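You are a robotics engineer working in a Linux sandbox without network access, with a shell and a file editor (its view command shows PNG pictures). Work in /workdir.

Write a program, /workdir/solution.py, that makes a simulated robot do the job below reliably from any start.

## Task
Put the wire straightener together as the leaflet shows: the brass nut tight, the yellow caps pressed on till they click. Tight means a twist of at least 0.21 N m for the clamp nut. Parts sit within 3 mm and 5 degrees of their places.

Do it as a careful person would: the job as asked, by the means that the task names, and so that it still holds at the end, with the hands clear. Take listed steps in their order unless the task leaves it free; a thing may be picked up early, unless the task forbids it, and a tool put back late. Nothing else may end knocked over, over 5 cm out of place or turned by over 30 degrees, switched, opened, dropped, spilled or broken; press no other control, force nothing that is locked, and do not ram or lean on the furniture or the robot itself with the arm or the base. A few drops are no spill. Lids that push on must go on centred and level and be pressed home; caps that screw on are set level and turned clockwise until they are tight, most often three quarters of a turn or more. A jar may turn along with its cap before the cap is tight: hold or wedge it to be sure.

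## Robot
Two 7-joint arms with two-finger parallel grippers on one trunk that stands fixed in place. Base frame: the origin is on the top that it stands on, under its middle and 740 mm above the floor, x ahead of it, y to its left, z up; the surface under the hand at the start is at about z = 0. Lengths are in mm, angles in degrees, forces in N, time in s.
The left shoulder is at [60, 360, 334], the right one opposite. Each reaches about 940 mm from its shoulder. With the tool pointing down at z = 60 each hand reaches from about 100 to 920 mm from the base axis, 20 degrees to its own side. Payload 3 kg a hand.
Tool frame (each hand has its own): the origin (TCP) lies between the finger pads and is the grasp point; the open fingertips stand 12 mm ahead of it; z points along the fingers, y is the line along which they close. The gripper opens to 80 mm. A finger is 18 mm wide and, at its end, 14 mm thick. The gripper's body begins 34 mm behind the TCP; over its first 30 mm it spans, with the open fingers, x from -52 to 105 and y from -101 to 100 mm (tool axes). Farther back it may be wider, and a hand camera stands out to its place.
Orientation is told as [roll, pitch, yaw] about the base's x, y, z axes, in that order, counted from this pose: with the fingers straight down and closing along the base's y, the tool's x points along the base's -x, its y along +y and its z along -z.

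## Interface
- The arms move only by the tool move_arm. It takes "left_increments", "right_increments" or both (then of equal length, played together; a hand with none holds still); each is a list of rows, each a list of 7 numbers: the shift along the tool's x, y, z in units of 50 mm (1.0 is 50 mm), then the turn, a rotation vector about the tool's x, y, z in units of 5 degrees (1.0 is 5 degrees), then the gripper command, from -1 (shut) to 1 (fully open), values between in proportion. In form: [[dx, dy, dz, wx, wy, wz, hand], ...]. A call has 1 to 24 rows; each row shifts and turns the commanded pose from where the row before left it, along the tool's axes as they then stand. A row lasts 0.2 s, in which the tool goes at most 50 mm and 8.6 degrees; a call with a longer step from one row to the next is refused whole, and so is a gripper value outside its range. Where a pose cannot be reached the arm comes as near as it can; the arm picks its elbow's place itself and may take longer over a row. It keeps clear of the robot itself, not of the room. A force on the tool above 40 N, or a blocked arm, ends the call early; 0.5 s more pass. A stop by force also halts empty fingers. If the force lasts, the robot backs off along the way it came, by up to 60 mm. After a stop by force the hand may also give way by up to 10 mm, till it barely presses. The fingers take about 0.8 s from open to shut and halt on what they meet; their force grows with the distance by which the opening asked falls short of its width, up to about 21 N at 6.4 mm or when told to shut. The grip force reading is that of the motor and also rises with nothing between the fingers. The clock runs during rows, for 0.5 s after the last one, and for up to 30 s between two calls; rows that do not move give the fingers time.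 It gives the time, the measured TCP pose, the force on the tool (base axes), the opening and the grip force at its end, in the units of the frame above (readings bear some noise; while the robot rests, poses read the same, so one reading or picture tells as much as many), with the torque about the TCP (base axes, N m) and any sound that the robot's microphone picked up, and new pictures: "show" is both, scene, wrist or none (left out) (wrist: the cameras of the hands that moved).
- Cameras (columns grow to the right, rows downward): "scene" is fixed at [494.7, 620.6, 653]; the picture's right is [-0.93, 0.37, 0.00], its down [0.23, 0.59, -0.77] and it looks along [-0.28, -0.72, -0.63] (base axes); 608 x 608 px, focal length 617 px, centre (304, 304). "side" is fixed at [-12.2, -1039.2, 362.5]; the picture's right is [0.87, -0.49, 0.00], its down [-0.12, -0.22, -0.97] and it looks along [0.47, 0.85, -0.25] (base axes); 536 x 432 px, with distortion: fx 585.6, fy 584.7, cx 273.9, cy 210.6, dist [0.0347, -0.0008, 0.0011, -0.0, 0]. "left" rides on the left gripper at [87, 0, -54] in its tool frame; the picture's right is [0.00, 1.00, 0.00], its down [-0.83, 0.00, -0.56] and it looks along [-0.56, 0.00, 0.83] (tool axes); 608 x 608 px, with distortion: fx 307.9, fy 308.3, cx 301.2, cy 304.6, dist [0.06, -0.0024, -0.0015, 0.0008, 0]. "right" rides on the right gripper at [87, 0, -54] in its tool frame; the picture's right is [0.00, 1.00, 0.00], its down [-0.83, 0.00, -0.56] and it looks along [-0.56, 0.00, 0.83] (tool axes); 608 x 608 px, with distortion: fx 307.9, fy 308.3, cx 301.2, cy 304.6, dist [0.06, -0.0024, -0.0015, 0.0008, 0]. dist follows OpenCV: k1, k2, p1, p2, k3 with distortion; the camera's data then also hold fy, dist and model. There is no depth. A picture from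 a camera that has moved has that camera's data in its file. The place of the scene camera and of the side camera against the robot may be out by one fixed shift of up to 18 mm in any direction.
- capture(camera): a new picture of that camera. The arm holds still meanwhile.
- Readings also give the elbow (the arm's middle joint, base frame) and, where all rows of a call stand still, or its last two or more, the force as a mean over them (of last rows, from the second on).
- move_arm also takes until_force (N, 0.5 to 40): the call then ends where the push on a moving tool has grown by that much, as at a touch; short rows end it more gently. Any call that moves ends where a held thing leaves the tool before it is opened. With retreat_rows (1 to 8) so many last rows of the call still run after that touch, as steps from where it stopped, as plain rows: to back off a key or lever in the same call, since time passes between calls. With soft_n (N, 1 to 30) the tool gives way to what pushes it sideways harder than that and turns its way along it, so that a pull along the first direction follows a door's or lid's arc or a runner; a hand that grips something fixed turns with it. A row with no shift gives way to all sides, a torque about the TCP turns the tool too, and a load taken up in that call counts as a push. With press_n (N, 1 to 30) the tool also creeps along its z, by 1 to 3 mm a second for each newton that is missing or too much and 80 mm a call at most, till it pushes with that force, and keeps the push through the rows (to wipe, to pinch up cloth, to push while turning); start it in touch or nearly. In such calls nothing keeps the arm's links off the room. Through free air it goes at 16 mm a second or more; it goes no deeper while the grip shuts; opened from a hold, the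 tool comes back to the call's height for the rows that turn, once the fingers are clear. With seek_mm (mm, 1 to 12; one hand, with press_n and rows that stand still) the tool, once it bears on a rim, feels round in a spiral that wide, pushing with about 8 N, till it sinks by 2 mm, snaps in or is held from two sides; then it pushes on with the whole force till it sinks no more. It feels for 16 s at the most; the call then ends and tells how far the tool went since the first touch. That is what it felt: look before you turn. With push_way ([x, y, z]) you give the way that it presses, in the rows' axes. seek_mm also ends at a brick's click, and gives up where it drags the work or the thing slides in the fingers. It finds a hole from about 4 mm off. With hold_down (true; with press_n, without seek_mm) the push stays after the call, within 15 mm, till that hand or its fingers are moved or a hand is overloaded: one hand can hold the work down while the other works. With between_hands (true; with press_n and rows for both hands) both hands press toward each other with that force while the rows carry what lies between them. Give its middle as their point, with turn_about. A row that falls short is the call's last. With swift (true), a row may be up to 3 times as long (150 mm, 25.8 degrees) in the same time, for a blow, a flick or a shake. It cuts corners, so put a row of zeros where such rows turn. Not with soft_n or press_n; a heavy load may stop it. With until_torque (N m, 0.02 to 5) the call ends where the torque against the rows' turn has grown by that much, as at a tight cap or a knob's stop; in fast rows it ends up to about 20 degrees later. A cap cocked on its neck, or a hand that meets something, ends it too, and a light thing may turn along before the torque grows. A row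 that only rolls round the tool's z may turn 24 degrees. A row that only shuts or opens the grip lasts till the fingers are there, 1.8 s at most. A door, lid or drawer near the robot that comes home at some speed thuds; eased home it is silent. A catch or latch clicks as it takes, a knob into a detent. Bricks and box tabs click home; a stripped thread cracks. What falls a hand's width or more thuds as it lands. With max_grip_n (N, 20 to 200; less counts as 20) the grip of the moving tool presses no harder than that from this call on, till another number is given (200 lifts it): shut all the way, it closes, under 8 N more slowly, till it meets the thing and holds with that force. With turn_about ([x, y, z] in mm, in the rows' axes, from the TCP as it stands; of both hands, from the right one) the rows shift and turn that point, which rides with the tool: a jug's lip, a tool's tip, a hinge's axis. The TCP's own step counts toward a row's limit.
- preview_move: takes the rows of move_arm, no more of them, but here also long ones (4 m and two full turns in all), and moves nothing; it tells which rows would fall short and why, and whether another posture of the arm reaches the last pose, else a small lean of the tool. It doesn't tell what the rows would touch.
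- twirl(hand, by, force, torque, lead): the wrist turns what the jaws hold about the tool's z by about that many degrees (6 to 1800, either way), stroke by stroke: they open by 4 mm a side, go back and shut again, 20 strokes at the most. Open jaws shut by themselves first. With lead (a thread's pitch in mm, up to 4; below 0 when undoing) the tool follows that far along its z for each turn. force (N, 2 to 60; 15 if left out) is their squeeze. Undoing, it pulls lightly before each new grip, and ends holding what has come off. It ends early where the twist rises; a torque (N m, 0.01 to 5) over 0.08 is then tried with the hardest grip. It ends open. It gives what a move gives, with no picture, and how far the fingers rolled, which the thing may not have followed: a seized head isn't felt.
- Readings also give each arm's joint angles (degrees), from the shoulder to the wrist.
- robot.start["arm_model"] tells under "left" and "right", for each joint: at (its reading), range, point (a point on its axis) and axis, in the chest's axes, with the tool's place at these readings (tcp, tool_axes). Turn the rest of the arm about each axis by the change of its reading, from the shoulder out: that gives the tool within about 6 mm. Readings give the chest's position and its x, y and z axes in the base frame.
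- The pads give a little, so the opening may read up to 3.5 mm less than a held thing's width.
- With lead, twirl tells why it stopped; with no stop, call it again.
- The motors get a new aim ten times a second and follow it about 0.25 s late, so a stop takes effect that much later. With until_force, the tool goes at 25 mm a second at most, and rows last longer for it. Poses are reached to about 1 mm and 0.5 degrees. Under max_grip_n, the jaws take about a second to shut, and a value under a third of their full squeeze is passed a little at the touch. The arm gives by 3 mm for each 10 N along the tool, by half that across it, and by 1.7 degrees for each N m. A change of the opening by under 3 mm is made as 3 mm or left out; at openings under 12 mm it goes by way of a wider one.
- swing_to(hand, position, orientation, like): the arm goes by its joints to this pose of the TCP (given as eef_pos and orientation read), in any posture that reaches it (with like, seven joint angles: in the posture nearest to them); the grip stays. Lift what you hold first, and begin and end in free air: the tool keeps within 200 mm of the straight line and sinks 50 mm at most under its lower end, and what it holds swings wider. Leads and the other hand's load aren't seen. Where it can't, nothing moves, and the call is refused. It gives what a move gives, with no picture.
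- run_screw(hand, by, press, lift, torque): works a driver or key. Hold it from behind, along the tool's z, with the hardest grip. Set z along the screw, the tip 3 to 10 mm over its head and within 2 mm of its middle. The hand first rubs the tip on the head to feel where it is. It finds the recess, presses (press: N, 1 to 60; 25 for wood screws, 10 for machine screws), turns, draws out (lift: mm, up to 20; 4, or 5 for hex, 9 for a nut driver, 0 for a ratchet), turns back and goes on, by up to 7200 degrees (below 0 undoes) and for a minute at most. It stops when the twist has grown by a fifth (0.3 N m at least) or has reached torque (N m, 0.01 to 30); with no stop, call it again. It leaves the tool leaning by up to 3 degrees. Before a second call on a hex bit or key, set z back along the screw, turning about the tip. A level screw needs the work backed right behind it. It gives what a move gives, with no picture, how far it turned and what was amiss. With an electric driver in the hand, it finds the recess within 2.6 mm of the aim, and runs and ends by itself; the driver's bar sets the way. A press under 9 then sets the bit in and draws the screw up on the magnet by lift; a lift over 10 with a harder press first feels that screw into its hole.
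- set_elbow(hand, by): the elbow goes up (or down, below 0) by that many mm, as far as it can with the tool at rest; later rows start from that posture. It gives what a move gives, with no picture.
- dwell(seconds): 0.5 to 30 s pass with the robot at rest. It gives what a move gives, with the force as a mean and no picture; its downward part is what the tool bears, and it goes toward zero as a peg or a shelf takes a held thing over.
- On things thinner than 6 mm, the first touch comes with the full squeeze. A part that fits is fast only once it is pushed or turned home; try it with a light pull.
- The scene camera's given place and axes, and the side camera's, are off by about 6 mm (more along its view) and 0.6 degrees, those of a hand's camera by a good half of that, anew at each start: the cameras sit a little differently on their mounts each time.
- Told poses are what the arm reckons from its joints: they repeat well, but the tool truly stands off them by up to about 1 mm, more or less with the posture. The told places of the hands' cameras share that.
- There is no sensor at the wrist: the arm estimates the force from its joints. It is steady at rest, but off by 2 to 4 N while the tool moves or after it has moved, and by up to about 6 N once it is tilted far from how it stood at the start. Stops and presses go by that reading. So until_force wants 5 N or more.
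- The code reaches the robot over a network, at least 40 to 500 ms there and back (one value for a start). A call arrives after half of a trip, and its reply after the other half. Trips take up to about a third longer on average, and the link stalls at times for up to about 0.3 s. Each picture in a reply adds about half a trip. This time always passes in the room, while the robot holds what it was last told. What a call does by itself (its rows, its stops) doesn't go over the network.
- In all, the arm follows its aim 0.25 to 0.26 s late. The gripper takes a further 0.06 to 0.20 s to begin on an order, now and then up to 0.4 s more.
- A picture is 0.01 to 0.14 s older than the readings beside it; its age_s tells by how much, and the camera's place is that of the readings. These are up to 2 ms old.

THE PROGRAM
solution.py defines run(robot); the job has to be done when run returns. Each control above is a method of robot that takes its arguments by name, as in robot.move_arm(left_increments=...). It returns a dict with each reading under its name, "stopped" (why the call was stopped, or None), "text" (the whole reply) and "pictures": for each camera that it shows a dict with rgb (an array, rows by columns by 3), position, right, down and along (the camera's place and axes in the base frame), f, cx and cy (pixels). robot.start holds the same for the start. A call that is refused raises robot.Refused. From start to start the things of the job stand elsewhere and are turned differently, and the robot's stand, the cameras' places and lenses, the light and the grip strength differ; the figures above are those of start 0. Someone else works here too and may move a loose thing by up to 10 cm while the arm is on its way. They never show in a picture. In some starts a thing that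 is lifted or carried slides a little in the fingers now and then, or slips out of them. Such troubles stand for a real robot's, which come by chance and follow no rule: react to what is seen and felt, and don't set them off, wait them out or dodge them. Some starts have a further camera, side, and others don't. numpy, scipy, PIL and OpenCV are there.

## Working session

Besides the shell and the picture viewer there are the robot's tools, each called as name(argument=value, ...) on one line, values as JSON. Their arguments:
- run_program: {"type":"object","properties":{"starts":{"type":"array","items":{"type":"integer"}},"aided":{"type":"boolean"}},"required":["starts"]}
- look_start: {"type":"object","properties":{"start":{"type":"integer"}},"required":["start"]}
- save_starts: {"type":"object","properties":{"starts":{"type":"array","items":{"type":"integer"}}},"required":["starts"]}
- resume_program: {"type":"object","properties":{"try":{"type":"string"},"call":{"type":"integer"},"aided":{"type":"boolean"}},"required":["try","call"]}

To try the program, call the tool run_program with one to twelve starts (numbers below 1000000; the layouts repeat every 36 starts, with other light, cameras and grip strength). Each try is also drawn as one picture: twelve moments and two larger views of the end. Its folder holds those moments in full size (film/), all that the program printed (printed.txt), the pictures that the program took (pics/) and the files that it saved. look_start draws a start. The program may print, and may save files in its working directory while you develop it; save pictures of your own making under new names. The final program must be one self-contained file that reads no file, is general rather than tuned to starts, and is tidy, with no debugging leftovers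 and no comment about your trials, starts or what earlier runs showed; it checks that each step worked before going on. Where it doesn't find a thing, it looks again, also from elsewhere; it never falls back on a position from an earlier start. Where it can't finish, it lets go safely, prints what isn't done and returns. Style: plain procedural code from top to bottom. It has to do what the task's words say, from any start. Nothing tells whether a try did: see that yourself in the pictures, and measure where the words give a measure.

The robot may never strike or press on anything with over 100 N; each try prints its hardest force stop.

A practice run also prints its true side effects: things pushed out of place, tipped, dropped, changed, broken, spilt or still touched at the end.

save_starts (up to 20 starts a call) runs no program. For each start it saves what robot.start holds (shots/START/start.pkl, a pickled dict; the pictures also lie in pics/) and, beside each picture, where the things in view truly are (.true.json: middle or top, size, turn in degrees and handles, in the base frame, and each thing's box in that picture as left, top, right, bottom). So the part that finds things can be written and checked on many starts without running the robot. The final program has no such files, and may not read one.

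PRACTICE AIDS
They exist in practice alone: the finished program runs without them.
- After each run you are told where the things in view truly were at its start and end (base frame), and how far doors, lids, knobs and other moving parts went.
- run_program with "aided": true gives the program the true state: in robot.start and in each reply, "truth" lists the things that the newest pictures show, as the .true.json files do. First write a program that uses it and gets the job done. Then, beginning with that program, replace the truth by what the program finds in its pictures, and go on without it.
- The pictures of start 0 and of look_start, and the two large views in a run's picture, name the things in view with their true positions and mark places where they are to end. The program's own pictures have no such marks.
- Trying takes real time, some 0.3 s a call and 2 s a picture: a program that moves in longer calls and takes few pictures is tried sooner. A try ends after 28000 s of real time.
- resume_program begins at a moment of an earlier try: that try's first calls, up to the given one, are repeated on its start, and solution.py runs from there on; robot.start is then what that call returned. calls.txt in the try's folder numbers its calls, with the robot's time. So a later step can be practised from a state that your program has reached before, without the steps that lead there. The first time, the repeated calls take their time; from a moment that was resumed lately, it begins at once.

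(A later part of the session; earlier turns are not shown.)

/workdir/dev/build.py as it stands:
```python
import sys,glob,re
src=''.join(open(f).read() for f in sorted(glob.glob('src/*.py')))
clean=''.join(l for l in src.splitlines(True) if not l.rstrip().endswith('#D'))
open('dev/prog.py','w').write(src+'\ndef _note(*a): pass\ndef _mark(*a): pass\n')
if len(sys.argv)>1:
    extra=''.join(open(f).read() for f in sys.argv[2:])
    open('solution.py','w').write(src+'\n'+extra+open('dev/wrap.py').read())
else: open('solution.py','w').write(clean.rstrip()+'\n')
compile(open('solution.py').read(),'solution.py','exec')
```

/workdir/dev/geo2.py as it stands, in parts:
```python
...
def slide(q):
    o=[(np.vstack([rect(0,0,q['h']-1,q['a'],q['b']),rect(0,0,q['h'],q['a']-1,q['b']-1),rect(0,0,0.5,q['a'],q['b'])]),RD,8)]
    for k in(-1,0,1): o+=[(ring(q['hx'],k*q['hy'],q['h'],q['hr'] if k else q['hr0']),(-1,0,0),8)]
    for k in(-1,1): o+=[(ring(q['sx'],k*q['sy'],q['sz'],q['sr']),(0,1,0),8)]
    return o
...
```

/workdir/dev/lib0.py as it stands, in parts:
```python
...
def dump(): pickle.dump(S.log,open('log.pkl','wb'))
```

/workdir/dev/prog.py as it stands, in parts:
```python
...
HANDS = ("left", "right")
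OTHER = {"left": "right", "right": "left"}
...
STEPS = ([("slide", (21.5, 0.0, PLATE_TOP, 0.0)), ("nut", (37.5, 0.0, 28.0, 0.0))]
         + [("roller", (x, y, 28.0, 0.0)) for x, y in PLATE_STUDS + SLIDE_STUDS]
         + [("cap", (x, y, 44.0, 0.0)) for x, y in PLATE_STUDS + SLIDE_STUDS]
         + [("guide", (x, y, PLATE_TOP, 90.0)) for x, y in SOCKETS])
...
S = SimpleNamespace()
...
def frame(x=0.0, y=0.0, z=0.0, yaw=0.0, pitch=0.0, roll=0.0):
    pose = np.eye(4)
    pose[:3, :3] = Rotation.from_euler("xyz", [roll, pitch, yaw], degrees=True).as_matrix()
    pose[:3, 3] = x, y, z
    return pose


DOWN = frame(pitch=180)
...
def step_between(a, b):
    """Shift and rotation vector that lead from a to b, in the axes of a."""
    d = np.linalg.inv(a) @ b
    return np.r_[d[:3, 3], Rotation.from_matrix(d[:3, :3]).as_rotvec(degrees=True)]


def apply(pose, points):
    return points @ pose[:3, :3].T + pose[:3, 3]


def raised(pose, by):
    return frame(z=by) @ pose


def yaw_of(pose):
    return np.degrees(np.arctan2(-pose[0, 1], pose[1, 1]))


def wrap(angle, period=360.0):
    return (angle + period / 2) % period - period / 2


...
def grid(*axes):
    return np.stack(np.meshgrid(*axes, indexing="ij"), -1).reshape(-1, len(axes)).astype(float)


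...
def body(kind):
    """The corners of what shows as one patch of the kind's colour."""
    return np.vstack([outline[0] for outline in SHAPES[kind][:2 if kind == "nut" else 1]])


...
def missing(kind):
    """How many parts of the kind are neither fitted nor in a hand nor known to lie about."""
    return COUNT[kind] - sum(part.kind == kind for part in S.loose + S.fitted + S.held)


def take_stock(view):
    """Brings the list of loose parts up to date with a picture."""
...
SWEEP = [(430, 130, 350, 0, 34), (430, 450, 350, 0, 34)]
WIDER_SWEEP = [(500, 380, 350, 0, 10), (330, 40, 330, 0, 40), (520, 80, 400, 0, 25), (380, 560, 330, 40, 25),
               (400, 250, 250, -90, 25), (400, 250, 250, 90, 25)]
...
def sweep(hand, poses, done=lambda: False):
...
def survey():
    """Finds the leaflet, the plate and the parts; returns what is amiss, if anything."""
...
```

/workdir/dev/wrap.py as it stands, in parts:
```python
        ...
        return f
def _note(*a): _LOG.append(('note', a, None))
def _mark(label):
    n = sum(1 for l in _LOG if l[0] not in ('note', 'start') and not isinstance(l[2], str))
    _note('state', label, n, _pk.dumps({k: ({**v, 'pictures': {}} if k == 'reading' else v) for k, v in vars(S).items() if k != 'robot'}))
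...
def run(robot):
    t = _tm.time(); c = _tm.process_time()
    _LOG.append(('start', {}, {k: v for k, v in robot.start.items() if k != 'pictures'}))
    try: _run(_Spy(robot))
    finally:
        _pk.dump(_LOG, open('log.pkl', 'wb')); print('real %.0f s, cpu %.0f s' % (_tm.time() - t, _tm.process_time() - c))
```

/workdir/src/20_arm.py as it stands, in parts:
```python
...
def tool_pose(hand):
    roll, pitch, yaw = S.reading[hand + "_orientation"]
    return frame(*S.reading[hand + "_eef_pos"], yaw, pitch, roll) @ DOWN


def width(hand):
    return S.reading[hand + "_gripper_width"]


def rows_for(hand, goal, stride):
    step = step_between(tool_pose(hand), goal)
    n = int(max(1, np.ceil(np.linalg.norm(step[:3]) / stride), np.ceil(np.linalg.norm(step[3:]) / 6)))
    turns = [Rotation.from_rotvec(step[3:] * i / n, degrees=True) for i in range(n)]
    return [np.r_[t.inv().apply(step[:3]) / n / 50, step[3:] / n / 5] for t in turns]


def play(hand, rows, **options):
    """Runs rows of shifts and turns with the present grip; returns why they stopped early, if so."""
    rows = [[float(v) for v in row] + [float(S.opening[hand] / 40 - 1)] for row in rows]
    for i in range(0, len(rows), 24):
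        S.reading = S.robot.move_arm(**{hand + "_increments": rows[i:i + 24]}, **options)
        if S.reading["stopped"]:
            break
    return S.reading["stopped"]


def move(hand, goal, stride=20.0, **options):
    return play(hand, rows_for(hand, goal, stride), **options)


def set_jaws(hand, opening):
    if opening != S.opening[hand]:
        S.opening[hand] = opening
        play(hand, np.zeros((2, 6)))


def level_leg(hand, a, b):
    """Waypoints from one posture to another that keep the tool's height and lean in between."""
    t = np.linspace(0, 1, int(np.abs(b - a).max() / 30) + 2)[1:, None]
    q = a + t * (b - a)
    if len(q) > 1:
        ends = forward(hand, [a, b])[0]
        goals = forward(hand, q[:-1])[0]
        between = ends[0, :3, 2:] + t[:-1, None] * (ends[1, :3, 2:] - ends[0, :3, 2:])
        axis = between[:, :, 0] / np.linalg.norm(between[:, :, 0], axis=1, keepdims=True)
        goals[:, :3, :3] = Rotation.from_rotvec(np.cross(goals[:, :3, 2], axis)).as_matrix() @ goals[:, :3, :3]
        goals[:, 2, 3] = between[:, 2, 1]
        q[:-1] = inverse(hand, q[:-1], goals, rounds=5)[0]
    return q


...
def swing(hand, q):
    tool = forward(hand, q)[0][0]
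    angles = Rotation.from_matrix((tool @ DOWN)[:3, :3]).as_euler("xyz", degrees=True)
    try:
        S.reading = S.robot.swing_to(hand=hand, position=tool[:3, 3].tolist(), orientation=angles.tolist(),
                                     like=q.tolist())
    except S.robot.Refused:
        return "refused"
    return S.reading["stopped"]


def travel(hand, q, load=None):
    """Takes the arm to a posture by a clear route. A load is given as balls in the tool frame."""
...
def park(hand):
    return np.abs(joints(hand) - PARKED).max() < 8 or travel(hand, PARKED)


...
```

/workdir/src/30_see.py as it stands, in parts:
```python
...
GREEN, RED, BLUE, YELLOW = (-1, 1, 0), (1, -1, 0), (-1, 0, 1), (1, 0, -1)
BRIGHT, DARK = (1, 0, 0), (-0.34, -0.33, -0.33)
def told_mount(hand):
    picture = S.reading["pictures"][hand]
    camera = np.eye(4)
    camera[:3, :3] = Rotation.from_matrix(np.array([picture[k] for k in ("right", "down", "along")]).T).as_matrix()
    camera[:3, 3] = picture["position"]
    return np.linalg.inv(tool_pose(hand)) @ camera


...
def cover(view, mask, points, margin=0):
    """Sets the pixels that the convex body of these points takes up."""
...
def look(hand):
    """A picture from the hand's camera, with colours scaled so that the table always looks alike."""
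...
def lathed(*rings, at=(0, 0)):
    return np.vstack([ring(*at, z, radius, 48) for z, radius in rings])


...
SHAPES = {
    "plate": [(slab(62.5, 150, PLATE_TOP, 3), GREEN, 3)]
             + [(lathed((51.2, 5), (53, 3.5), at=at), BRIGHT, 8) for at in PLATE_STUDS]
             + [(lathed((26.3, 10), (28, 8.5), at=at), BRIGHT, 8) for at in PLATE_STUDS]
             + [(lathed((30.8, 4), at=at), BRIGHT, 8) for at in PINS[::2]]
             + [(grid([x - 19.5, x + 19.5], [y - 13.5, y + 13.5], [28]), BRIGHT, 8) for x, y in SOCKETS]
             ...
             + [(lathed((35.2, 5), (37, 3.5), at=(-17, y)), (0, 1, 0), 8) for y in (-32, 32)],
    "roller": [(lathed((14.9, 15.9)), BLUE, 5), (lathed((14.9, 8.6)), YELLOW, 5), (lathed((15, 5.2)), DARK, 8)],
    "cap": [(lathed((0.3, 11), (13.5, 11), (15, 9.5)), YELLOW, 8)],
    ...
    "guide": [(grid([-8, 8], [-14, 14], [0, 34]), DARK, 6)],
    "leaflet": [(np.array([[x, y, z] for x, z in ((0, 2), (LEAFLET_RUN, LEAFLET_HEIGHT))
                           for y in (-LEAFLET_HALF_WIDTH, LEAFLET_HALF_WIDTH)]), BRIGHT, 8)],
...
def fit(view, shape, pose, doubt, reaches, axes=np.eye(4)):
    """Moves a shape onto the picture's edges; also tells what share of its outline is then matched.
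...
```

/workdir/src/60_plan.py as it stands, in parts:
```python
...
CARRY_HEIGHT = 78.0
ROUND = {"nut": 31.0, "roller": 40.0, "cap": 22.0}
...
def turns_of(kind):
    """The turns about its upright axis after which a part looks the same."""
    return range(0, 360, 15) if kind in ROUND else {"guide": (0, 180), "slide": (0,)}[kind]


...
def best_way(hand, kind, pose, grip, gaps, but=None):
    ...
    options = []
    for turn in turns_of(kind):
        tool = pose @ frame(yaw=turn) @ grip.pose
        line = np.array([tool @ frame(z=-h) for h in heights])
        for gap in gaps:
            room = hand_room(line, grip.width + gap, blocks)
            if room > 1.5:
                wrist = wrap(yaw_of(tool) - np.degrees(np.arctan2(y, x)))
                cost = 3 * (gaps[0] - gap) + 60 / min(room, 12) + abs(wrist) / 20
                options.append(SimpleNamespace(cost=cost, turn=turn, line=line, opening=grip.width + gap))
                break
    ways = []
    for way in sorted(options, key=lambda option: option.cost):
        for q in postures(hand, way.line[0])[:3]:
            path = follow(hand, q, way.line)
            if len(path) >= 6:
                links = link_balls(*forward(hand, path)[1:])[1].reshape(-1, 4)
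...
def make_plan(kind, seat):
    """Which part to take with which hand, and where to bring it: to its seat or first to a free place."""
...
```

```bash
cd /workdir; python3 - <<'E'
s=open('src/30_see.py').read()
i=s.index('    "roller": ['); j=s.index('    "leaflet": [')
s=s[:i]+'''    "roller": [(lathed((14.95, 15.87)), BLUE, 5), (lathed((15.2, 8.6)), YELLOW, 5), (lathed((14.9, 5.1)), DARK, 8)],
    "cap": [(lathed((1.3, 10.93), (13.5, 10.93), (15, 9.4)), YELLOW, 8)],
    "nut": [(lathed((20, 15.65), (35, 15.65), (36, 14.6)), YELLOW, 8), (lathed((0, 11.25), (19, 11.25)), YELLOW, 8),
            (lathed((34.8, 4.25)), DARK, 8)],
    "guide": [(grid([-7.7, 7.7], [-13.7, 13.7], [0.6, 34]), DARK, 6)],
'''+s[j:]
open('src/30_see.py','w').write(s)

s=open('src/20_arm.py').read()
s=s.replace('''def rows_for(''','''def note_reply(reply):
    """Keeps a reply's readings and any click; returns why the call was stopped, if it was."""
    S.reading = reply
    S.clicked |= any(line.startswith("heard") and ("snap" in line or "click" in line)
                     for line in reply["text"].splitlines())
    if reply['stopped'] or 'heard' in reply['text']: print('      !', (reply['stopped'] or '')[:110], [l for l in reply['text'].splitlines() if l.startswith('heard')]) #D
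    return reply["stopped"]


def rows_for(''')
s=s.replace('''        S.reading = S.robot.move_arm(**{hand + "_increments": rows[i:i + 24]}, **options)
        if S.reading["stopped"]:
            break
''','''        if note_reply(S.robot.move_arm(**{hand + "_increments": rows[i:i + 24]}, **options)):
            break
''')
s=s.replace('''        S.reading = S.robot.swing_to(hand=hand, position=tool[:3, 3].tolist(), orientation=angles.tolist(),
                                     like=q.tolist())
    except S.robot.Refused:
        return "refused"
    return S.reading["stopped"]
''','''        return note_reply(S.robot.swing_to(hand=hand, position=tool[:3, 3].tolist(), orientation=angles.tolist(),
                                           like=q.tolist()))
    except S.robot.Refused:
        return "refused"
''')
s=s.replace('''def level_leg(''','''def press(hand, force, rows=8, **options):
    return play(hand, np.zeros((rows, 6)), press_n=force, **options)


def level_leg(''')
open('src/20_arm.py','w').write(s)

s=open('src/60_plan.py').read()
s=s.replace("cost = 3 * (gaps[0] - gap) + 60 / min(room, 12) + abs(wrist) / 20","cost = 3 * (gaps[0] - gap) + 60 / min(room, 12) + abs(wrist) / 20 + S.random.random() * S.whim")
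open('src/60_plan.py','w').write(s)

s=open('dev/wrap.py').read()
s=s.replace("def _note(*a)","""import builtins as _bi
_TXT = []
def print(*a):
    n = sum(1 for l in _LOG if l[0] not in ('note', 'start') and not isinstance(l[2], str))
    _TXT.append('%4d %5.0f ' % (n, S.reading['clock']) + ' '.join(map(str, a))); _note('print', _TXT[-1])
def _note(*a)""",1)
s=s.replace("t = _tm.time(); c","np.set_printoptions(suppress=True, linewidth=200); t = _tm.time(); c")
s=s.replace("_pk.dump(_LOG, open('log.pkl', 'wb')); print('real","_pk.dump(_LOG, open('log.pkl', 'wb')); open('dbg.txt', 'w').write('\\n'.join(_TXT) + '\\n'); _bi.print(_TXT[-1] if _TXT else '', 'real")
open('dev/wrap.py','w').write(s)
E
cat > src/70_handle.py <<'E'


# ---------------------------------------------------------------- taking and putting down

def relocate(view, part):
    """Measures a loose part anew; tells whether it is still about where it was."""
    before = part.pose
    take_stock(view)
    turn = 0 if part.kind in ROUND else 3
    pose, share = fit(view, SHAPES[part.kind], before, [3, 3, 0.4, 0, 0, turn], [12, 7, 4, 2])
    print('    relocate', part.kind, round(share, 2), step_between(before, pose).round(1)[[0, 1, 2, 5]]) #D
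    if share > 0.45 and any(p is part for p in S.loose):
        part.pose = pose
        return True
    return False


def load_of(part):
    """A held part as balls in the tool frame."""
    if part.kind == "slide":
        balls = grid([-23, 0, 23], np.linspace(-50, 50, 6), [7], [8])
    else:
        balls = grid([-10, 0, 10], [-10, 0, 10], [8], [10 if part.kind == "roller" else 8])
    return np.c_[apply(np.linalg.inv(part.grip), balls[:, :3]), balls[:, 3]]


def holding(hand, part):
    return abs(width(hand) - part.width) < 4


def take(plan):
    """Picks the plan's part up; tells whether it is in the hand."""
    hand, part, way = plan.hand, plan.part, plan.take
    park(OTHER[hand])
    set_jaws(hand, way.opening)
    if not travel(hand, way.q):
        print('    no route') #D
        return False
    hover = tool_pose(hand)
    grip = frame(yaw=way.turn) @ plan.grip.pose
    for back, options in ((28, {}), (0, {"until_force": 12})):
        if not relocate(look(hand), part) or move(hand, part.pose @ grip @ frame(z=-back), 15, **options):
            move(hand, hover)
            return False
    set_jaws(hand, 0)
    print('    grip', width(hand), S.reading[hand + '_grip_force']) #D
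    part.grip, part.width = grip, width(hand)
    if not -5 < part.width - plan.grip.width < 2:
        set_jaws(hand, way.opening)
        move(hand, hover)
        return False
    S.loose, S.held = [p for p in S.loose if p is not part], [part]
    move(hand, hover)
    return holding(hand, part)


def in_hand(view, part):
    """Measures how a held part sits in the fingers, and hides it in the picture; tells how well it matched."""
    pose = view.tool @ np.linalg.inv(part.grip)
    doubt = [2, 0.7, 0.6, 0.1, 1.5, 1.0 * (part.kind == "slide")]
    pose, share = fit(view, SHAPES[part.kind], pose, doubt, [12, 7, 4, 2], part.grip)
    print('    in hand', round(share, 2), step_between(np.eye(4), np.linalg.inv(view.tool) @ pose @ part.grip).round(1)) #D
    part.grip = np.linalg.inv(pose) @ view.tool
    cover(view, view.hidden, apply(pose, body(part.kind) if part.kind != "roller" else lathed((0, 20), (16, 20))), 4)
    return share


def let_go(hand, part):
    """Opens the jaws a little and backs the hand out of reach of everything."""
    set_jaws(hand, min(80, part.width + 7))
    S.held = []
    tool = tool_pose(hand)
    move(hand, tool @ frame(z=min(-30, (tool[2, 3] - CARRY_HEIGHT - 12) / -tool[2, 2])))


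def put_down(hand, part, spot, way):
    """Stands a held part on a free place of the table."""
    if not travel(hand, way.q, load_of(part)):
        return False
    in_hand(look(hand), part)
    goal = way.line[0]
    low = apply(goal @ np.linalg.inv(part.grip), np.zeros(3))[2]
    move(hand, raised(goal, 8 - low), 15)
    move(hand, raised(goal, -2 - low), 2.5, until_force=6)
    if not holding(hand, part):
        return False
    part.pose = tool_pose(hand) @ np.linalg.inv(part.grip)
    part.pose = frame(*part.pose[:2, 3], 0, yaw_of(S.plate if part.kind in ROUND else part.pose))
    let_go(hand, part)
    S.loose.append(part)
    take_stock(look(hand))
    return True


# ---------------------------------------------------------------- fitting parts

# How far above its seat a part first meets the plate's fittings, and how far above it comes to rest.
ENTRY = {"slide": 25.0, "nut": 12.0, "roller": 25.0, "cap": 9.0, "guide": 12.0}
REST = {"slide": 0.0, "nut": 8.0, "roller": 0.0, "cap": 1.8, "guide": 0.0}
PITCH = 1.25


def plate_in(view):
    """The plate's pose as this picture shows it, with the parts that are on it."""
    into_plate = np.linalg.inv(S.plate)
    shape = SHAPES["plate"] + [(apply(into_plate @ part.pose, corners), colour, least)
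                               for part in S.fitted for corners, colour, least in SHAPES[part.kind]]
    pose, share = fit(view, shape, S.plate, [1.5, 1.5, 1, 0.15, 0.15, 0.3], [6, 3, 2])
    print('    plate', round(share, 2), step_between(S.plate, pose).round(1)) #D
    return pose


def height_over(hand, goal):
    return step_between(goal, tool_pose(hand))[2] * -1


def lower_onto(hand, part, seat):
    """Lines the held part up with its seat by eye and lowers it; returns the tool's pose for the seated part."""
    kind = part.kind
    for _ in range(2):
        view = look(hand)
        in_hand(view, part)
        goal = plate_in(view) @ seat @ part.grip
        move(hand, raised(goal, ENTRY[kind] + 5), 12)
    move(hand, raised(goal, REST[kind] + 2), 4, until_force=12)
    press(hand, 8, 6)
    print('    rest', step_between(goal, tool_pose(hand)).round(1)[:3], S.reading[hand + '_wrist_force']) #D
    if holding(hand, part) and height_over(hand, goal) > REST[kind] + 2:
        press(hand, 10, seek_mm=4)
        print('    seek', step_between(goal, tool_pose(hand)).round(1)[:3], S.reading[hand + '_wrist_force']) #D
    return goal if holding(hand, part) and abs(height_over(hand, goal) - REST[kind]) < 2 else None


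def height_seen(hand, kind, seat, guess):
    """How far above its seat a picture shows a part, and the plate's pose in that picture."""
    view = look(hand)
    plate = plate_in(view)
    pose, share = fit(view, SHAPES[kind], raised(plate @ seat, guess), [0.3, 0.3, 4, 0, 0, 0], [14, 8, 4, 2])
    print('    seen', kind, round(share, 2), step_between(plate @ seat, pose).round(1)[:3]) #D
    return (step_between(plate @ seat, pose)[2] if share > 0.25 else None), plate


def tighten(hand, part, seat):
    """Runs the nut down its thread till the twist rises; tells whether it is then on the slide."""
    height = REST["nut"]
    for _ in range(8):
        stopped = note_reply(S.robot.twirl(hand=hand, by=1800, force=15, torque=0.35, lead=PITCH))
        S.opening[hand] = width(hand)
        print('    twirl', S.reading['fingers rolled'], S.reading['strokes']) #D
        height = max(0, height - PITCH * abs(S.reading["fingers rolled"]) / 360)
        height, plate = height_seen(hand, "nut", seat, height)
        if height is None:
            return False
        if stopped and "torque asked" in stopped and height < 1.2:
            return True
        x, y, z = (plate @ seat)[:3, 3]
        move(hand, frame(x, y, z + height + 31, yaw_of(tool_pose(hand))) @ DOWN, 3)
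    return False


def click_on(hand, part, goal):
    """Presses a cap till it clicks: from the sides first, then with the shut fingers on its top."""
    S.clicked = False
    press(hand, 30)
    print('    pressed', step_between(goal, tool_pose(hand)).round(1)[:3], S.reading[hand + '_wrist_force']) #D
    if not S.clicked:
        top = raised(frame(*(tool_pose(hand) @ np.linalg.inv(part.grip))[:2, 3], S.plate[2, 3] + 44 + 15 + 12,
                           yaw_of(goal)) @ DOWN, 6)
        set_jaws(hand, part.width + 7)
        move(hand, top, 10)
        set_jaws(hand, 0)
        press(hand, 30, 12)
        for push in (3, 6):
            if not S.clicked:
                press(hand, 30, 5)
                play(hand, [[0, 0, push / 50, 0, 0, 0], np.zeros(6)])
        move(hand, top)
    return S.clicked


def fit_part(hand, part, seat, way):
    """Brings a held part to its seat and makes it fast there."""
    if not travel(hand, way.q, load_of(part)):
        return False
    hover = tool_pose(hand)
    turn = wrap(yaw_of(hover @ np.linalg.inv(part.grip)) - yaw_of(S.plate @ seat))
    turned = seat @ frame(yaw=min(turns_of(part.kind), key=lambda t: abs(wrap(t - turn))))
    for _ in range(3):
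        goal = lower_onto(hand, part, turned)
        if goal is not None or not holding(hand, part):
            break
        move(hand, hover, 10)
    if goal is None:
        return False
    fast = True
    if part.kind == "nut":
        fast = tighten(hand, part, seat)
    elif part.kind == "cap":
        fast = click_on(hand, part, goal)
    let_go(hand, part)
    height, _ = height_seen(hand, part.kind, seat, 0)
    if height is not None:
        part.pose = S.plate @ seat
        S.fitted.append(part)
    return fast and height is not None and abs(height) < 1.5
E
cat > src/90_run.py <<'E'


# ---------------------------------------------------------------- the job

def search(kind):
    for hand in HANDS:
        sweep(hand, SWEEP + WIDER_SWEEP, lambda: not missing(kind))


def install(kind, seat):
    for attempt in range(8):
        S.whim = 15.0 * attempt
        if not any(part.kind == kind for part in S.loose):
            search(kind)
        plan = make_plan(kind, seat)
        if plan is None:
            print('  no plan') #D
            search(kind)
            continue
        print('  plan', kind, plan.hand, round(plan.cost), plan.part.pose[:2, 3].round(), 'lean', plan.grip.lean, 'w', plan.grip.width, None if plan.spot is None else plan.spot[:2, 3]) #D
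        if take(plan):
            if plan.spot is not None:
                put_down(plan.hand, plan.part, plan.spot, plan.put)
            elif fit_part(plan.hand, plan.part, seat, plan.put):
                return True
        if S.held:
            print('  lost or stuck', width(plan.hand)) #D
            look(plan.hand); _mark('trouble') #D
            move(plan.hand, raised(tool_pose(plan.hand), 60)); look(plan.hand) #D
            S.robot.capture(camera='scene') #D
            return False
    return False


def begin(robot):
    S.robot, S.reading = robot, robot.start
    S.model = {h: {k: np.array(v) for k, v in robot.start["arm_model"][h].items()} for h in HANDS}
    S.chest = np.array(robot.start["chest position"], float)
    S.opening = {h: 80.0 for h in HANDS}
    S.mount = {h: told_mount(h) for h in HANDS}
    S.tint = {}
    S.random, S.whim = np.random.default_rng(0), 0.0
    S.plate = S.leaflet = None
    S.loose, S.held, S.fitted = [], [], []
    S.clicked = False


def assemble(first=0):
    for number, (kind, seat) in list(enumerate(STEPS))[first:]:
        _mark('step%d' % number) #D
        if not install(kind, frame(*seat)):
            return f"the {kind} could not be fitted; {len(STEPS) - number} parts are not in place"
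    return None


def run(robot):
    begin(robot)
    trouble = survey() or assemble()
    for hand in HANDS:
        park(hand)
    print(f"Not done: {trouble}." if trouble else "The wire straightener is assembled.")
E
python3 dev/build.py dbg
```

```text
(no output)
```

run_program(starts=[0,1,2,3,5,6])

```text
start 0: the program ran to its end; ended at 563 s after 246 calls; force stops 0; side effects: none; picture: runs/021_start0/film.png
truly, at the start (base frame, mm): roller slide middle [430.0, -232.0, 19.0], turned 74.0 degrees; grooved roller middle [537.0, 161.0, 8.0], turned 81.0 degrees; grooved roller middle [331.0, 87.0, 8.0], turned 162.0 degrees; grooved roller middle [193.0, 83.0, 8.0], turned 0.0 degrees; grooved roller middle [422.0, -111.0, 8.0], turned -137.0 degrees; grooved roller middle [100.0, 224.0, 8.0], turned 165.0 degrees; wire guide middle [473.0, 61.0, 17.0], turned 113.0 degrees; wire guide middle [416.0, 129.0, 17.0], turned -56.0 degrees; clamp nut middle [539.0, -542.0, 18.0], turned 120.0 degrees; stud cap middle [255.0, -291.0, 8.0], turned 123.0 degrees; stud cap middle [254.0, -469.0, 8.0], turned -88.0 degrees; stud cap middle [402.0, -352.0, 8.0], turned -22.0 degrees; stud cap middle [335.0, -403.0, 8.0], turned 162.0 degrees; stud cap middle [218.0, -191.0, 8.0], turned 41.0 degrees; leaflet middle [616.0, -140.0, 133.0], turned -91.0 degrees
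truly, at the end (base frame, mm): roller slide middle [344.0, -100.0, 35.0], turned -90.0 degrees; grooved roller middle [291.0, -164.0, 36.0], turned -9.0 degrees; grooved roller middle [291.0, -36.0, 36.0], turned 177.0 degrees; grooved roller middle [193.0, 83.0, 8.0], turned 0.0 degrees; grooved roller middle [291.0, -100.0, 36.0], turned -122.0 degrees; grooved roller middle [100.0, 224.0, 8.0], turned 165.0 degrees; wire guide middle [473.0, 61.0, 17.0], turned 113.0 degrees; wire guide middle [416.0, 129.0, 17.0], turned -56.0 degrees; clamp nut middle [360.0, -100.0, 46.0], turned -160.0 degrees; stud cap middle [255.0, -291.0, 8.0], turned 123.0 degrees; stud cap middle [254.0, -469.0, 8.0], turned -88.0 degrees; stud cap middle [402.0, -352.0, 8.0], turned -22.0 degrees; stud cap middle [335.0, -403.0, 8.0], turned 162.0 degrees; stud cap middle [218.0, -191.0, 8.0], turned 41.0 degrees
 246   563 Not done: the roller could not be fitted; 9 parts are not in place. real 1546 s, cpu 1085 s

start 1: the program ran to its end; ended at 212 s after 146 calls; force stops 0; side effects: none; picture: runs/021_start1/film.png
truly, at the start (base frame, mm): roller slide middle [169.0, -156.0, 19.0], turned 131.0 degrees; grooved roller middle [302.0, 392.0, 8.0], turned -3.0 degrees; grooved roller middle [391.0, 434.0, 8.0], turned -64.0 degrees; grooved roller middle [384.0, 242.0, 8.0], turned 54.0 degrees; grooved roller middle [405.0, 39.0, 8.0], turned -94.0 degrees; grooved roller middle [57.0, 134.0, 8.0], turned 111.0 degrees; wire guide middle [229.0, 346.0, 17.0], turned 168.0 degrees; wire guide middle [211.0, 138.0, 17.0], turned 16.0 degrees; clamp nut middle [260.0, -407.0, 18.0], turned 98.0 degrees; stud cap middle [593.0, -196.0, 8.0], turned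 66.0 degrees; stud cap middle [191.0, -21.0, 8.0], turned -164.0 degrees; stud cap middle [446.0, -246.0, 8.0], turned 101.0 degrees; stud cap middle [418.0, -90.0, 8.0], turned 7.0 degrees; stud cap middle [233.0, 60.0, 8.0], turned 158.0 degrees; leaflet middle [573.0, 134.0, 133.0], turned -89.0 degrees
truly, at the end (base frame, mm): roller slide middle [344.0, 50.0, 35.0], turned -90.0 degrees; grooved roller middle [302.0, 392.0, 8.0], turned -3.0 degrees; grooved roller middle [391.0, 434.0, 8.0], turned -64.0 degrees; grooved roller middle [384.0, 242.0, 8.0], turned 54.0 degrees; grooved roller middle [405.0, 39.0, 8.0], turned -94.0 degrees; grooved roller middle [57.0, 134.0, 8.0], turned 111.0 degrees; wire guide middle [229.0, 346.0, 17.0], turned 168.0 degrees; wire guide middle [211.0, 138.0, 17.0], turned 16.0 degrees; clamp nut middle [260.0, -407.0, 18.0], turned 98.0 degrees; stud cap middle [593.0, -196.0, 8.0], turned 66.0 degrees; stud cap middle [191.0, -21.0, 8.0], turned -164.0 degrees; stud cap middle [446.0, -246.0, 8.0], turned 101.0 degrees; stud cap middle [418.0, -90.0, 8.0], turned 7.0 degrees; stud cap middle [233.0, 60.0, 8.0], turned 158.0 degrees
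 122   212 Not done: the nut could not be fitted; 13 parts are not in place. real 148 s, cpu 20 s

start 2: the program ran to its end; ended at 160 s after 115 calls; force stops 0; side effects: ws slide is still touched; picture: runs/021_start2/film.png
truly, at the start (base frame, mm): roller slide middle [276.0, -403.0, 19.0], turned -33.0 degrees; grooved roller middle [301.0, 245.0, 8.0], turned -139.0 degrees; grooved roller middle [259.0, 448.0, 8.0], turned 167.0 degrees; grooved roller middle [457.0, 359.0, 8.0], turned -23.0 degrees; grooved roller middle [449.0, 221.0, 8.0], turned -158.0 degrees; grooved roller middle [213.0, 162.0, 8.0], turned -70.0 degrees; wire guide middle [419.0, 494.0, 17.0], turned 115.0 degrees; wire guide middle [265.0, 386.0, 17.0], turned 105.0 degrees; clamp nut middle [243.0, -151.0, 18.0], turned -87.0 degrees; stud cap middle [160.0, -247.0, 8.0], turned 150.0 degrees; stud cap middle [423.0, -97.0, 8.0], turned -64.0 degrees; stud cap middle [434.0, -179.0, 8.0], turned -74.0 degrees; stud cap middle [264.0, -279.0, 8.0], turned -8.0 degrees; stud cap middle [211.0, -25.0, 8.0], turned -141.0 degrees; leaflet middle [643.0, 128.0, 133.0], turned -90.0 degrees
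truly, at the end (base frame, mm): roller slide middle [434.0, -125.0, 113.0], turned -49.0 degrees; grooved roller middle [301.0, 245.0, 8.0], turned -139.0 degrees; grooved roller middle [259.0, 448.0, 8.0], turned 167.0 degrees; grooved roller middle [457.0, 359.0, 8.0], turned -23.0 degrees; grooved roller middle [449.0, 221.0, 8.0], turned -158.0 degrees; grooved roller middle [213.0, 162.0, 8.0], turned -70.0 degrees; wire guide middle [419.0, 494.0, 17.0], turned 115.0 degrees; wire guide middle [265.0, 386.0, 17.0], turned 105.0 degrees; clamp nut middle [243.0, -151.0, 18.0], turned -87.0 degrees; stud cap middle [160.0, -247.0, 8.0], turned 150.0 degrees; stud cap middle [423.0, -97.0, 8.0], turned -64.0 degrees; stud cap middle [434.0, -179.0, 8.0], turned -74.0 degrees; stud cap middle [264.0, -279.0, 8.0], turned -8.0 degrees; stud cap middle [211.0, -25.0, 8.0], turned -141.0 degrees; leaflet middle [643.0, 128.0, 133.0], turned -90.0 degrees
 109   159 Not done: the slide could not be fitted; 14 parts are not in place. real 115 s, cpu 11 s

start 3: the program ran to its end; ended at 545 s after 210 calls; force stops 0; side effects: none; picture: runs/021_start3/film.png
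truly, at the start (base frame, mm): roller slide middle [164.0, -87.0, 19.0], turned 171.0 degrees; grooved roller middle [356.0, 41.0, 8.0], turned 49.0 degrees; grooved roller middle [185.0, 243.0, 8.0], turned -100.0 degrees; grooved roller middle [426.0, 281.0, 8.0], turned 121.0 degrees; grooved roller middle [374.0, 395.0, 8.0], turned 86.0 degrees; grooved roller middle [394.0, 152.0, 8.0], turned 41.0 degrees; wire guide middle [238.0, 318.0, 17.0], turned -66.0 degrees; wire guide middle [152.0, 106.0, 17.0], turned -118.0 degrees; clamp nut middle [328.0, -65.0, 18.0], turned -145.0 degrees; stud cap middle [131.0, -235.0, 8.0], turned -101.0 degrees; stud cap middle [154.0, -4.0, 8.0], turned -168.0 degrees; stud cap middle [394.0, -298.0, 8.0], turned -104.0 degrees; stud cap middle [322.0, -303.0, 8.0], turned 71.0 degrees; stud cap middle [329.0, -236.0, 8.0], turned 118.0 degrees; leaflet middle [579.0, -27.0, 133.0], turned -85.0 degrees; leaflet middle [871.0, 100.0, 133.0], turned 90.0 degrees
truly, at the end (base frame, mm): roller slide middle [294.0, 100.0, 35.0], turned -90.0 degrees; grooved roller middle [241.0, 100.0, 36.0], turned -117.0 degrees; grooved roller middle [185.0, 243.0, 8.0], turned -100.0 degrees; grooved roller middle [504.0, 265.0, 8.0], turned 125.0 degrees; grooved roller middle [374.0, 395.0, 8.0], turned 86.0 degrees; grooved roller middle [241.0, 36.0, 36.0], turned 86.0 degrees; wire guide middle [238.0, 318.0, 17.0], turned -66.0 degrees; wire guide middle [152.0, 106.0, 17.0], turned -118.0 degrees; clamp nut middle [310.0, 100.0, 46.0], turned -169.0 degrees; stud cap middle [131.0, -235.0, 8.0], turned -101.0 degrees; stud cap middle [154.0, -4.0, 8.0], turned -168.0 degrees; stud cap middle [394.0, -298.0, 8.0], turned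 -104.0 degrees; stud cap middle [322.0, -303.0, 8.0], turned 71.0 degrees; stud cap middle [329.0, -236.0, 8.0], turned 118.0 degrees
 207   545 Not done: the roller could not be fitted; 10 parts are not in place. real 473 s, cpu 65 s

start 5: the program ran to its end; ended at 523 s after 198 calls; force stops 0; side effects: none; picture: runs/021_start5/film.png
truly, at the start (base frame, mm): roller slide middle [593.0, -213.0, 19.0], turned 122.0 degrees; grooved roller middle [117.0, 193.0, 8.0], turned 176.0 degrees; grooved roller middle [360.0, 397.0, 8.0], turned 165.0 degrees; grooved roller middle [342.0, 247.0, 8.0], turned 1.0 degrees; grooved roller middle [419.0, 121.0, 8.0], turned 62.0 degrees; grooved roller middle [416.0, 55.0, 8.0], turned -81.0 degrees; wire guide middle [197.0, 161.0, 17.0], turned 160.0 degrees; wire guide middle [286.0, 327.0, 17.0], turned 106.0 degrees; clamp nut middle [226.0, -58.0, 18.0], turned 149.0 degrees; stud cap middle [105.0, -177.0, 8.0], turned 144.0 degrees; stud cap middle [245.0, -308.0, 8.0], turned -148.0 degrees; stud cap middle [389.0, -425.0, 8.0], turned 166.0 degrees; stud cap middle [319.0, -207.0, 8.0], turned -154.0 degrees; stud cap middle [410.0, -33.0, 8.0], turned -27.0 degrees; leaflet middle [606.0, 92.0, 133.0], turned -79.0 degrees
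truly, at the end (base frame, mm): roller slide middle [344.0, 50.0, 35.0], turned -90.0 degrees; grooved roller middle [117.0, 193.0, 8.0], turned 176.0 degrees; grooved roller middle [360.0, 397.0, 8.0], turned 165.0 degrees; grooved roller middle [291.0, -14.0, 36.0], turned 0.0 degrees; grooved roller middle [419.0, 121.0, 8.0], turned 62.0 degrees; grooved roller middle [416.0, 55.0, 8.0], turned -81.0 degrees; wire guide middle [197.0, 161.0, 17.0], turned 160.0 degrees; wire guide middle [286.0, 327.0, 17.0], turned 106.0 degrees; clamp nut middle [360.0, 50.0, 46.0], turned 80.0 degrees; stud cap middle [105.0, -177.0, 8.0], turned 144.0 degrees; stud cap middle [245.0, -308.0, 8.0], turned -148.0 degrees; stud cap middle [389.0, -425.0, 8.0], turned 166.0 degrees; stud cap middle [319.0, -207.0, 8.0], turned -154.0 degrees; stud cap middle [410.0, -33.0, 8.0], turned -27.0 degrees
 198   523 Not done: the roller could not be fitted; 11 parts are not in place. real 444 s, cpu 60 s

start 6: the program ran to its end; ended at 550 s after 225 calls; force stops 0; side effects: ws roller4 is still touched; picture: runs/021_start6/film.png
truly, at the start (base frame, mm): roller slide middle [262.0, -335.0, 19.0], turned 81.0 degrees; grooved roller middle [400.0, 289.0, 8.0], turned 30.0 degrees; grooved roller middle [204.0, 425.0, 8.0], turned 148.0 degrees; grooved roller middle [406.0, 372.0, 8.0], turned -101.0 degrees; grooved roller middle [332.0, 516.0, 8.0], turned -141.0 degrees; grooved roller middle [253.0, 510.0, 8.0], turned -51.0 degrees; wire guide middle [323.0, -66.0, 17.0], turned -98.0 degrees; wire guide middle [400.0, 78.0, 17.0], turned -98.0 degrees; clamp nut middle [333.0, -127.0, 18.0], turned 47.0 degrees; stud cap middle [155.0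, 226.0, 8.0], turned -163.0 degrees; stud cap middle [372.0, 21.0, 8.0], turned 6.0 degrees; stud cap middle [391.0, -47.0, 8.0], turned 50.0 degrees; stud cap middle [148.0, 138.0, 8.0], turned -130.0 degrees; stud cap middle [107.0, -5.0, 8.0], turned -129.0 degrees; leaflet middle [563.0, 48.0, 133.0], turned -86.0 degrees; leaflet middle [871.0, 100.0, 133.0], turned 90.0 degrees
truly, at the end (base frame, mm): roller slide middle [294.0, 100.0, 35.0], turned -90.0 degrees; grooved roller middle [494.0, 319.0, 8.0], turned 28.0 degrees; grooved roller middle [204.0, 425.0, 8.0], turned 148.0 degrees; grooved roller middle [241.0, 36.0, 36.0], turned -131.0 degrees; grooved roller middle [332.0, 516.0, 8.0], turned -141.0 degrees; grooved roller middle [774.0, 551.0, 627.0], turned -92.0 degrees; wire guide middle [323.0, -66.0, 17.0], turned -98.0 degrees; wire guide middle [400.0, 78.0, 17.0], turned -98.0 degrees; clamp nut middle [310.0, 100.0, 46.0], turned 24.0 degrees; stud cap middle [155.0, 226.0, 8.0], turned -163.0 degrees; stud cap middle [372.0, 21.0, 8.0], turned 6.0 degrees; stud cap middle [391.0, -47.0, 8.0], turned 50.0 degrees; stud cap middle [148.0, 138.0, 8.0], turned -130.0 degrees; stud cap middle [107.0, -5.0, 8.0], turned -129.0 degrees
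 216   550 Not done: the roller could not be fitted; 11 parts are not in place. real 427 s, cpu 28 s
```

```bash
cd /workdir
for n in 0 1 2; do echo == $n; cut -c1-140 runs/021_start$n/dbg.txt | grep -v ' plate 0\| mount'; done
```

```text
== 0
  95   130   plan slide left 18 [ 429. -233.] lean 0 w 74.0 None
 100   138     relocate slide 0.76 [-0.2 -0.9  0.5  0. ]
 102   140     relocate slide 0.0 [0. 0. 0. 0.]
 103   142   plan slide left 28 [ 430. -232.] lean 0 w 74.0 None
 105   143     relocate slide 0.0 [0. 0. 0. 0.]
 106   145   plan slide left 43 [ 430. -232.] lean 0 w 74.0 None
 108   146     relocate slide 0.0 [0. 0. 0. 0.]
 109   147   plan slide left 52 [ 430. -232.] lean 0 w 74.0 None
 117   158     relocate slide 0.0 [0. 0. 0. 0.]
 118   159   plan slide right 56 [ 457. -275.] lean 0 w 74.0 None
 126   172     relocate slide 0.94 [-0.2 -0.1  0.4  0.3]
 128   174     relocate slide 0.81 [-0.3  0.5  0.1 -0.1]
 130   178     grip 73.9 20.8
 138   189     in hand 0.73 [ 0.  -0.2  0.4  0.1  0.1 -0.4]
 140   191     in hand 0.71 [ 0.   0.  -0.1  0.  -0.1  0. ]
 143   196     rest [-0.  -1.3  0.6] [-0.3, -4.8, 6.0]
 146   199     seen slide 0.71 [0.  0.5 0.1]
 146   199   plan nut right 15 [ 539. -542.] lean 0 w 31.0 None
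 153   209     relocate nut 0.92 [-0.4 -1.1  0.   0. ]
 155   211     relocate nut 0.91 [-0.3  0.1  0.6  0. ]
 157   215     grip 30.8 21.4
 162   220     in hand 0.47 [ 1.3 -0.1  2.3 -0.   1.4  0. ]
 164   222     in hand 0.58 [-1.3 -0.   0.7 -0.  -0.2  0. ]
 167   226     rest [-0.1 -0.5 -8. ] [-3.1, -3.0, 8.0]
 168   291     twirl 1080.0 7
 169   291     seen nut 0.49 [ 0.4 -0.1  4.5]
 171   354     twirl 900.0 6
 172   354     seen nut 0.44 [ 0.3 -0.1  1.2]
 174   435       ! the twist at the wrist rose to the torque asked for []
 174   435     twirl 474.0 9
 175   435     seen nut 0.42 [-0.  -0.3  0.3]
 178   438     seen nut 0.45 [ 0.1 -0.3  0.4]
 178   438   plan roller left 23 [536. 161.] lean 0 w 40.0 None
 187   454     relocate roller 0.93 [ 0.6  0.6 -0.2 -0. ]
 189   456     relocate roller 0.99 [-0.3 -0.   0.2 -0. ]
 191   460     grip 39.5 21.1
 195   465     in hand 0.86 [ 0.6 -0.3  0.1 -0.   0.4  0. ]
 197   466     in hand 0.88 [-0.1  0.   0.1 -0.   0.1  0. ]
 200   472     rest [-0.6 -0.   0.6] [-1.4, 1.5, 6.2]
 203   475     seen roller 0.8 [ 0.  -0.3 -0.3]
 203   475   plan roller left 19 [ 423. -111.] lean 0 w 40.0 None
 208   484     relocate roller 0.97 [-0.9  0.1 -0.3 -0. ]
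 210   485     relocate roller 0.96 [ 0.9 -0.5  0.2 -0. ]
 212   489     grip 39.5 20.5
 215   492     in hand 0.83 [ 0.3 -0.2 -0.6 -0.  -0.5  0. ]
 217   493     in hand 0.86 [ 0.1  0.  -0.1 -0.   0.1  0. ]
 220   499     rest [-0.1 -0.1  0.3] [0.9, 0.8, 6.2]
 223   502     seen roller 0.79 [ 0.1 -0.3 -0.5]
 223   502   plan roller left 16 [331.  87.] lean 0 w 40.0 None
 228   510     relocate roller 1.0 [ 0.7  0.1 -0.2 -0. ]
 230   512     relocate roller 0.93 [ 0.  -0.2 -0.2 -0. ]
 232   515     grip 39.8 21.3
 235   518     in hand 0.84 [-0.5 -0.2 -0.6  0.  -0.4 -0. ]
 237   520     in hand 0.54 [-0.1  0.1 -0.7 -0.  -3.7  0. ]
 240   525     rest [-0.8  0.1 -0.4] [-0.7, -1.3, 9.3]
 243   528     seen roller 0.83 [ 0.   0.  -0.6]
 243   528   no plan
 243   528   no plan
 243   528   no plan
 243   528   no plan
 243   528   no plan
 243   528   no plan
 243   528   no plan
 243   528   no plan
 246   563 Not done: the roller could not be fitted; 9 parts are not in place.
== 1
  87   135   plan slide left 16 [ 172. -155.] lean 0 w 74.0 None
  91   144     relocate slide 0.9 [ 2.6 -1.2  0.3 -0.2]
  93   147     relocate slide 0.86 [-0.4 -0.1 -0.1  0.1]
  95   151     grip 73.9 41.6
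 101   159     in hand 0.75 [ 0.6 -0.1 -0.3  0.1  0.1 -0.2]
 103   162     in hand 0.76 [-0.  0.  0.  0. -0.  0.]
 106   168     rest [-0.2 -0.5 -0.1] [-2.1, -0.1, 4.5]
 109   170     seen slide 0.87 [0.2 0.4 0.1]
 109   170   plan nut left 12 [ 258. -408.] lean 0 w 31.0 None
 113   179    refused swing_to it found no way there; nothing moved
 113   179    refused swing_to it found no way there; nothing moved
 113   179    refused swing_to it found no way there; nothing moved
 113   179     no route
 113   179   plan nut left 17 [ 258. -408.] lean 0 w 31.0 None
 113   179    refused swing_to it found no way there; nothing moved
 113   179    refused swing_to it found no way there; nothing moved
 113   179    refused swing_to it found no way there; nothing moved
 113   179     no route
 113   179   plan nut left 18 [ 258. -408.] lean 0 w 31.0 None
 115   187    refused swing_to it found no way there; nothing moved
 115   187    refused swing_to it found no way there; nothing moved
 115   187    refused swing_to it found no way there; nothing moved
 115   187     no route
 115   187   plan nut left 24 [ 258. -408.] lean 0 w 31.0 None
 116   190    refused swing_to it found no way there; nothing moved
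 116   190    refused swing_to it found no way there; nothing moved
 116   190    refused swing_to it found no way there; nothing moved
 116   190     no route
 116   190   plan nut left 33 [ 258. -408.] lean 0 w 31.0 None
 118   196    refused swing_to it found no way there; nothing moved
 118   196    refused swing_to it found no way there; nothing moved
 118   196    refused swing_to it found no way there; nothing moved
 118   196     no route
 118   196   plan nut left 29 [ 258. -408.] lean 0 w 31.0 None
 118   196    refused swing_to it found no way there; nothing moved
 118   196    refused swing_to it found no way there; nothing moved
 118   196    refused swing_to it found no way there; nothing moved
 118   196     no route
 118   196   plan nut left 17 [ 258. -408.] lean 0 w 31.0 None
 118   196    refused swing_to it found no way there; nothing moved
 118   196    refused swing_to it found no way there; nothing moved
 118   196    refused swing_to it found no way there; nothing moved
 118   196     no route
 118   196   plan nut left 38 [ 258. -408.] lean 0 w 31.0 None
 118   196    refused swing_to it found no way there; nothing moved
 118   196    refused swing_to it found no way there; nothing moved
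 118   196    refused swing_to it found no way there; nothing moved
 118   196     no route
 122   212 Not done: the nut could not be fitted; 13 parts are not in place.
== 2
  87   123   plan slide right 106 [ 276. -403.] lean 0 w 74.0 None
  96   141     relocate slide 0.94 [ 0.4 -0.5  0.2  0. ]
  98   143     relocate slide 0.85 [-0.5  0.3  0.1  0.1]
 100   147     grip 74.1 29.9
 102   150    refused swing_to it found no way there; nothing moved
 103   153    refused swing_to it found no way there; nothing moved
 104   155    refused swing_to it found no way there; nothing moved
 104   155   lost or stuck 74.1
 109   159    refused swing_to it found no way there; nothing moved
 109   159    refused swing_to it found no way there; nothing moved
 109   159    refused swing_to it found no way there; nothing moved
 109   159 Not done: the slide could not be fitted; 14 parts are not in place.
```

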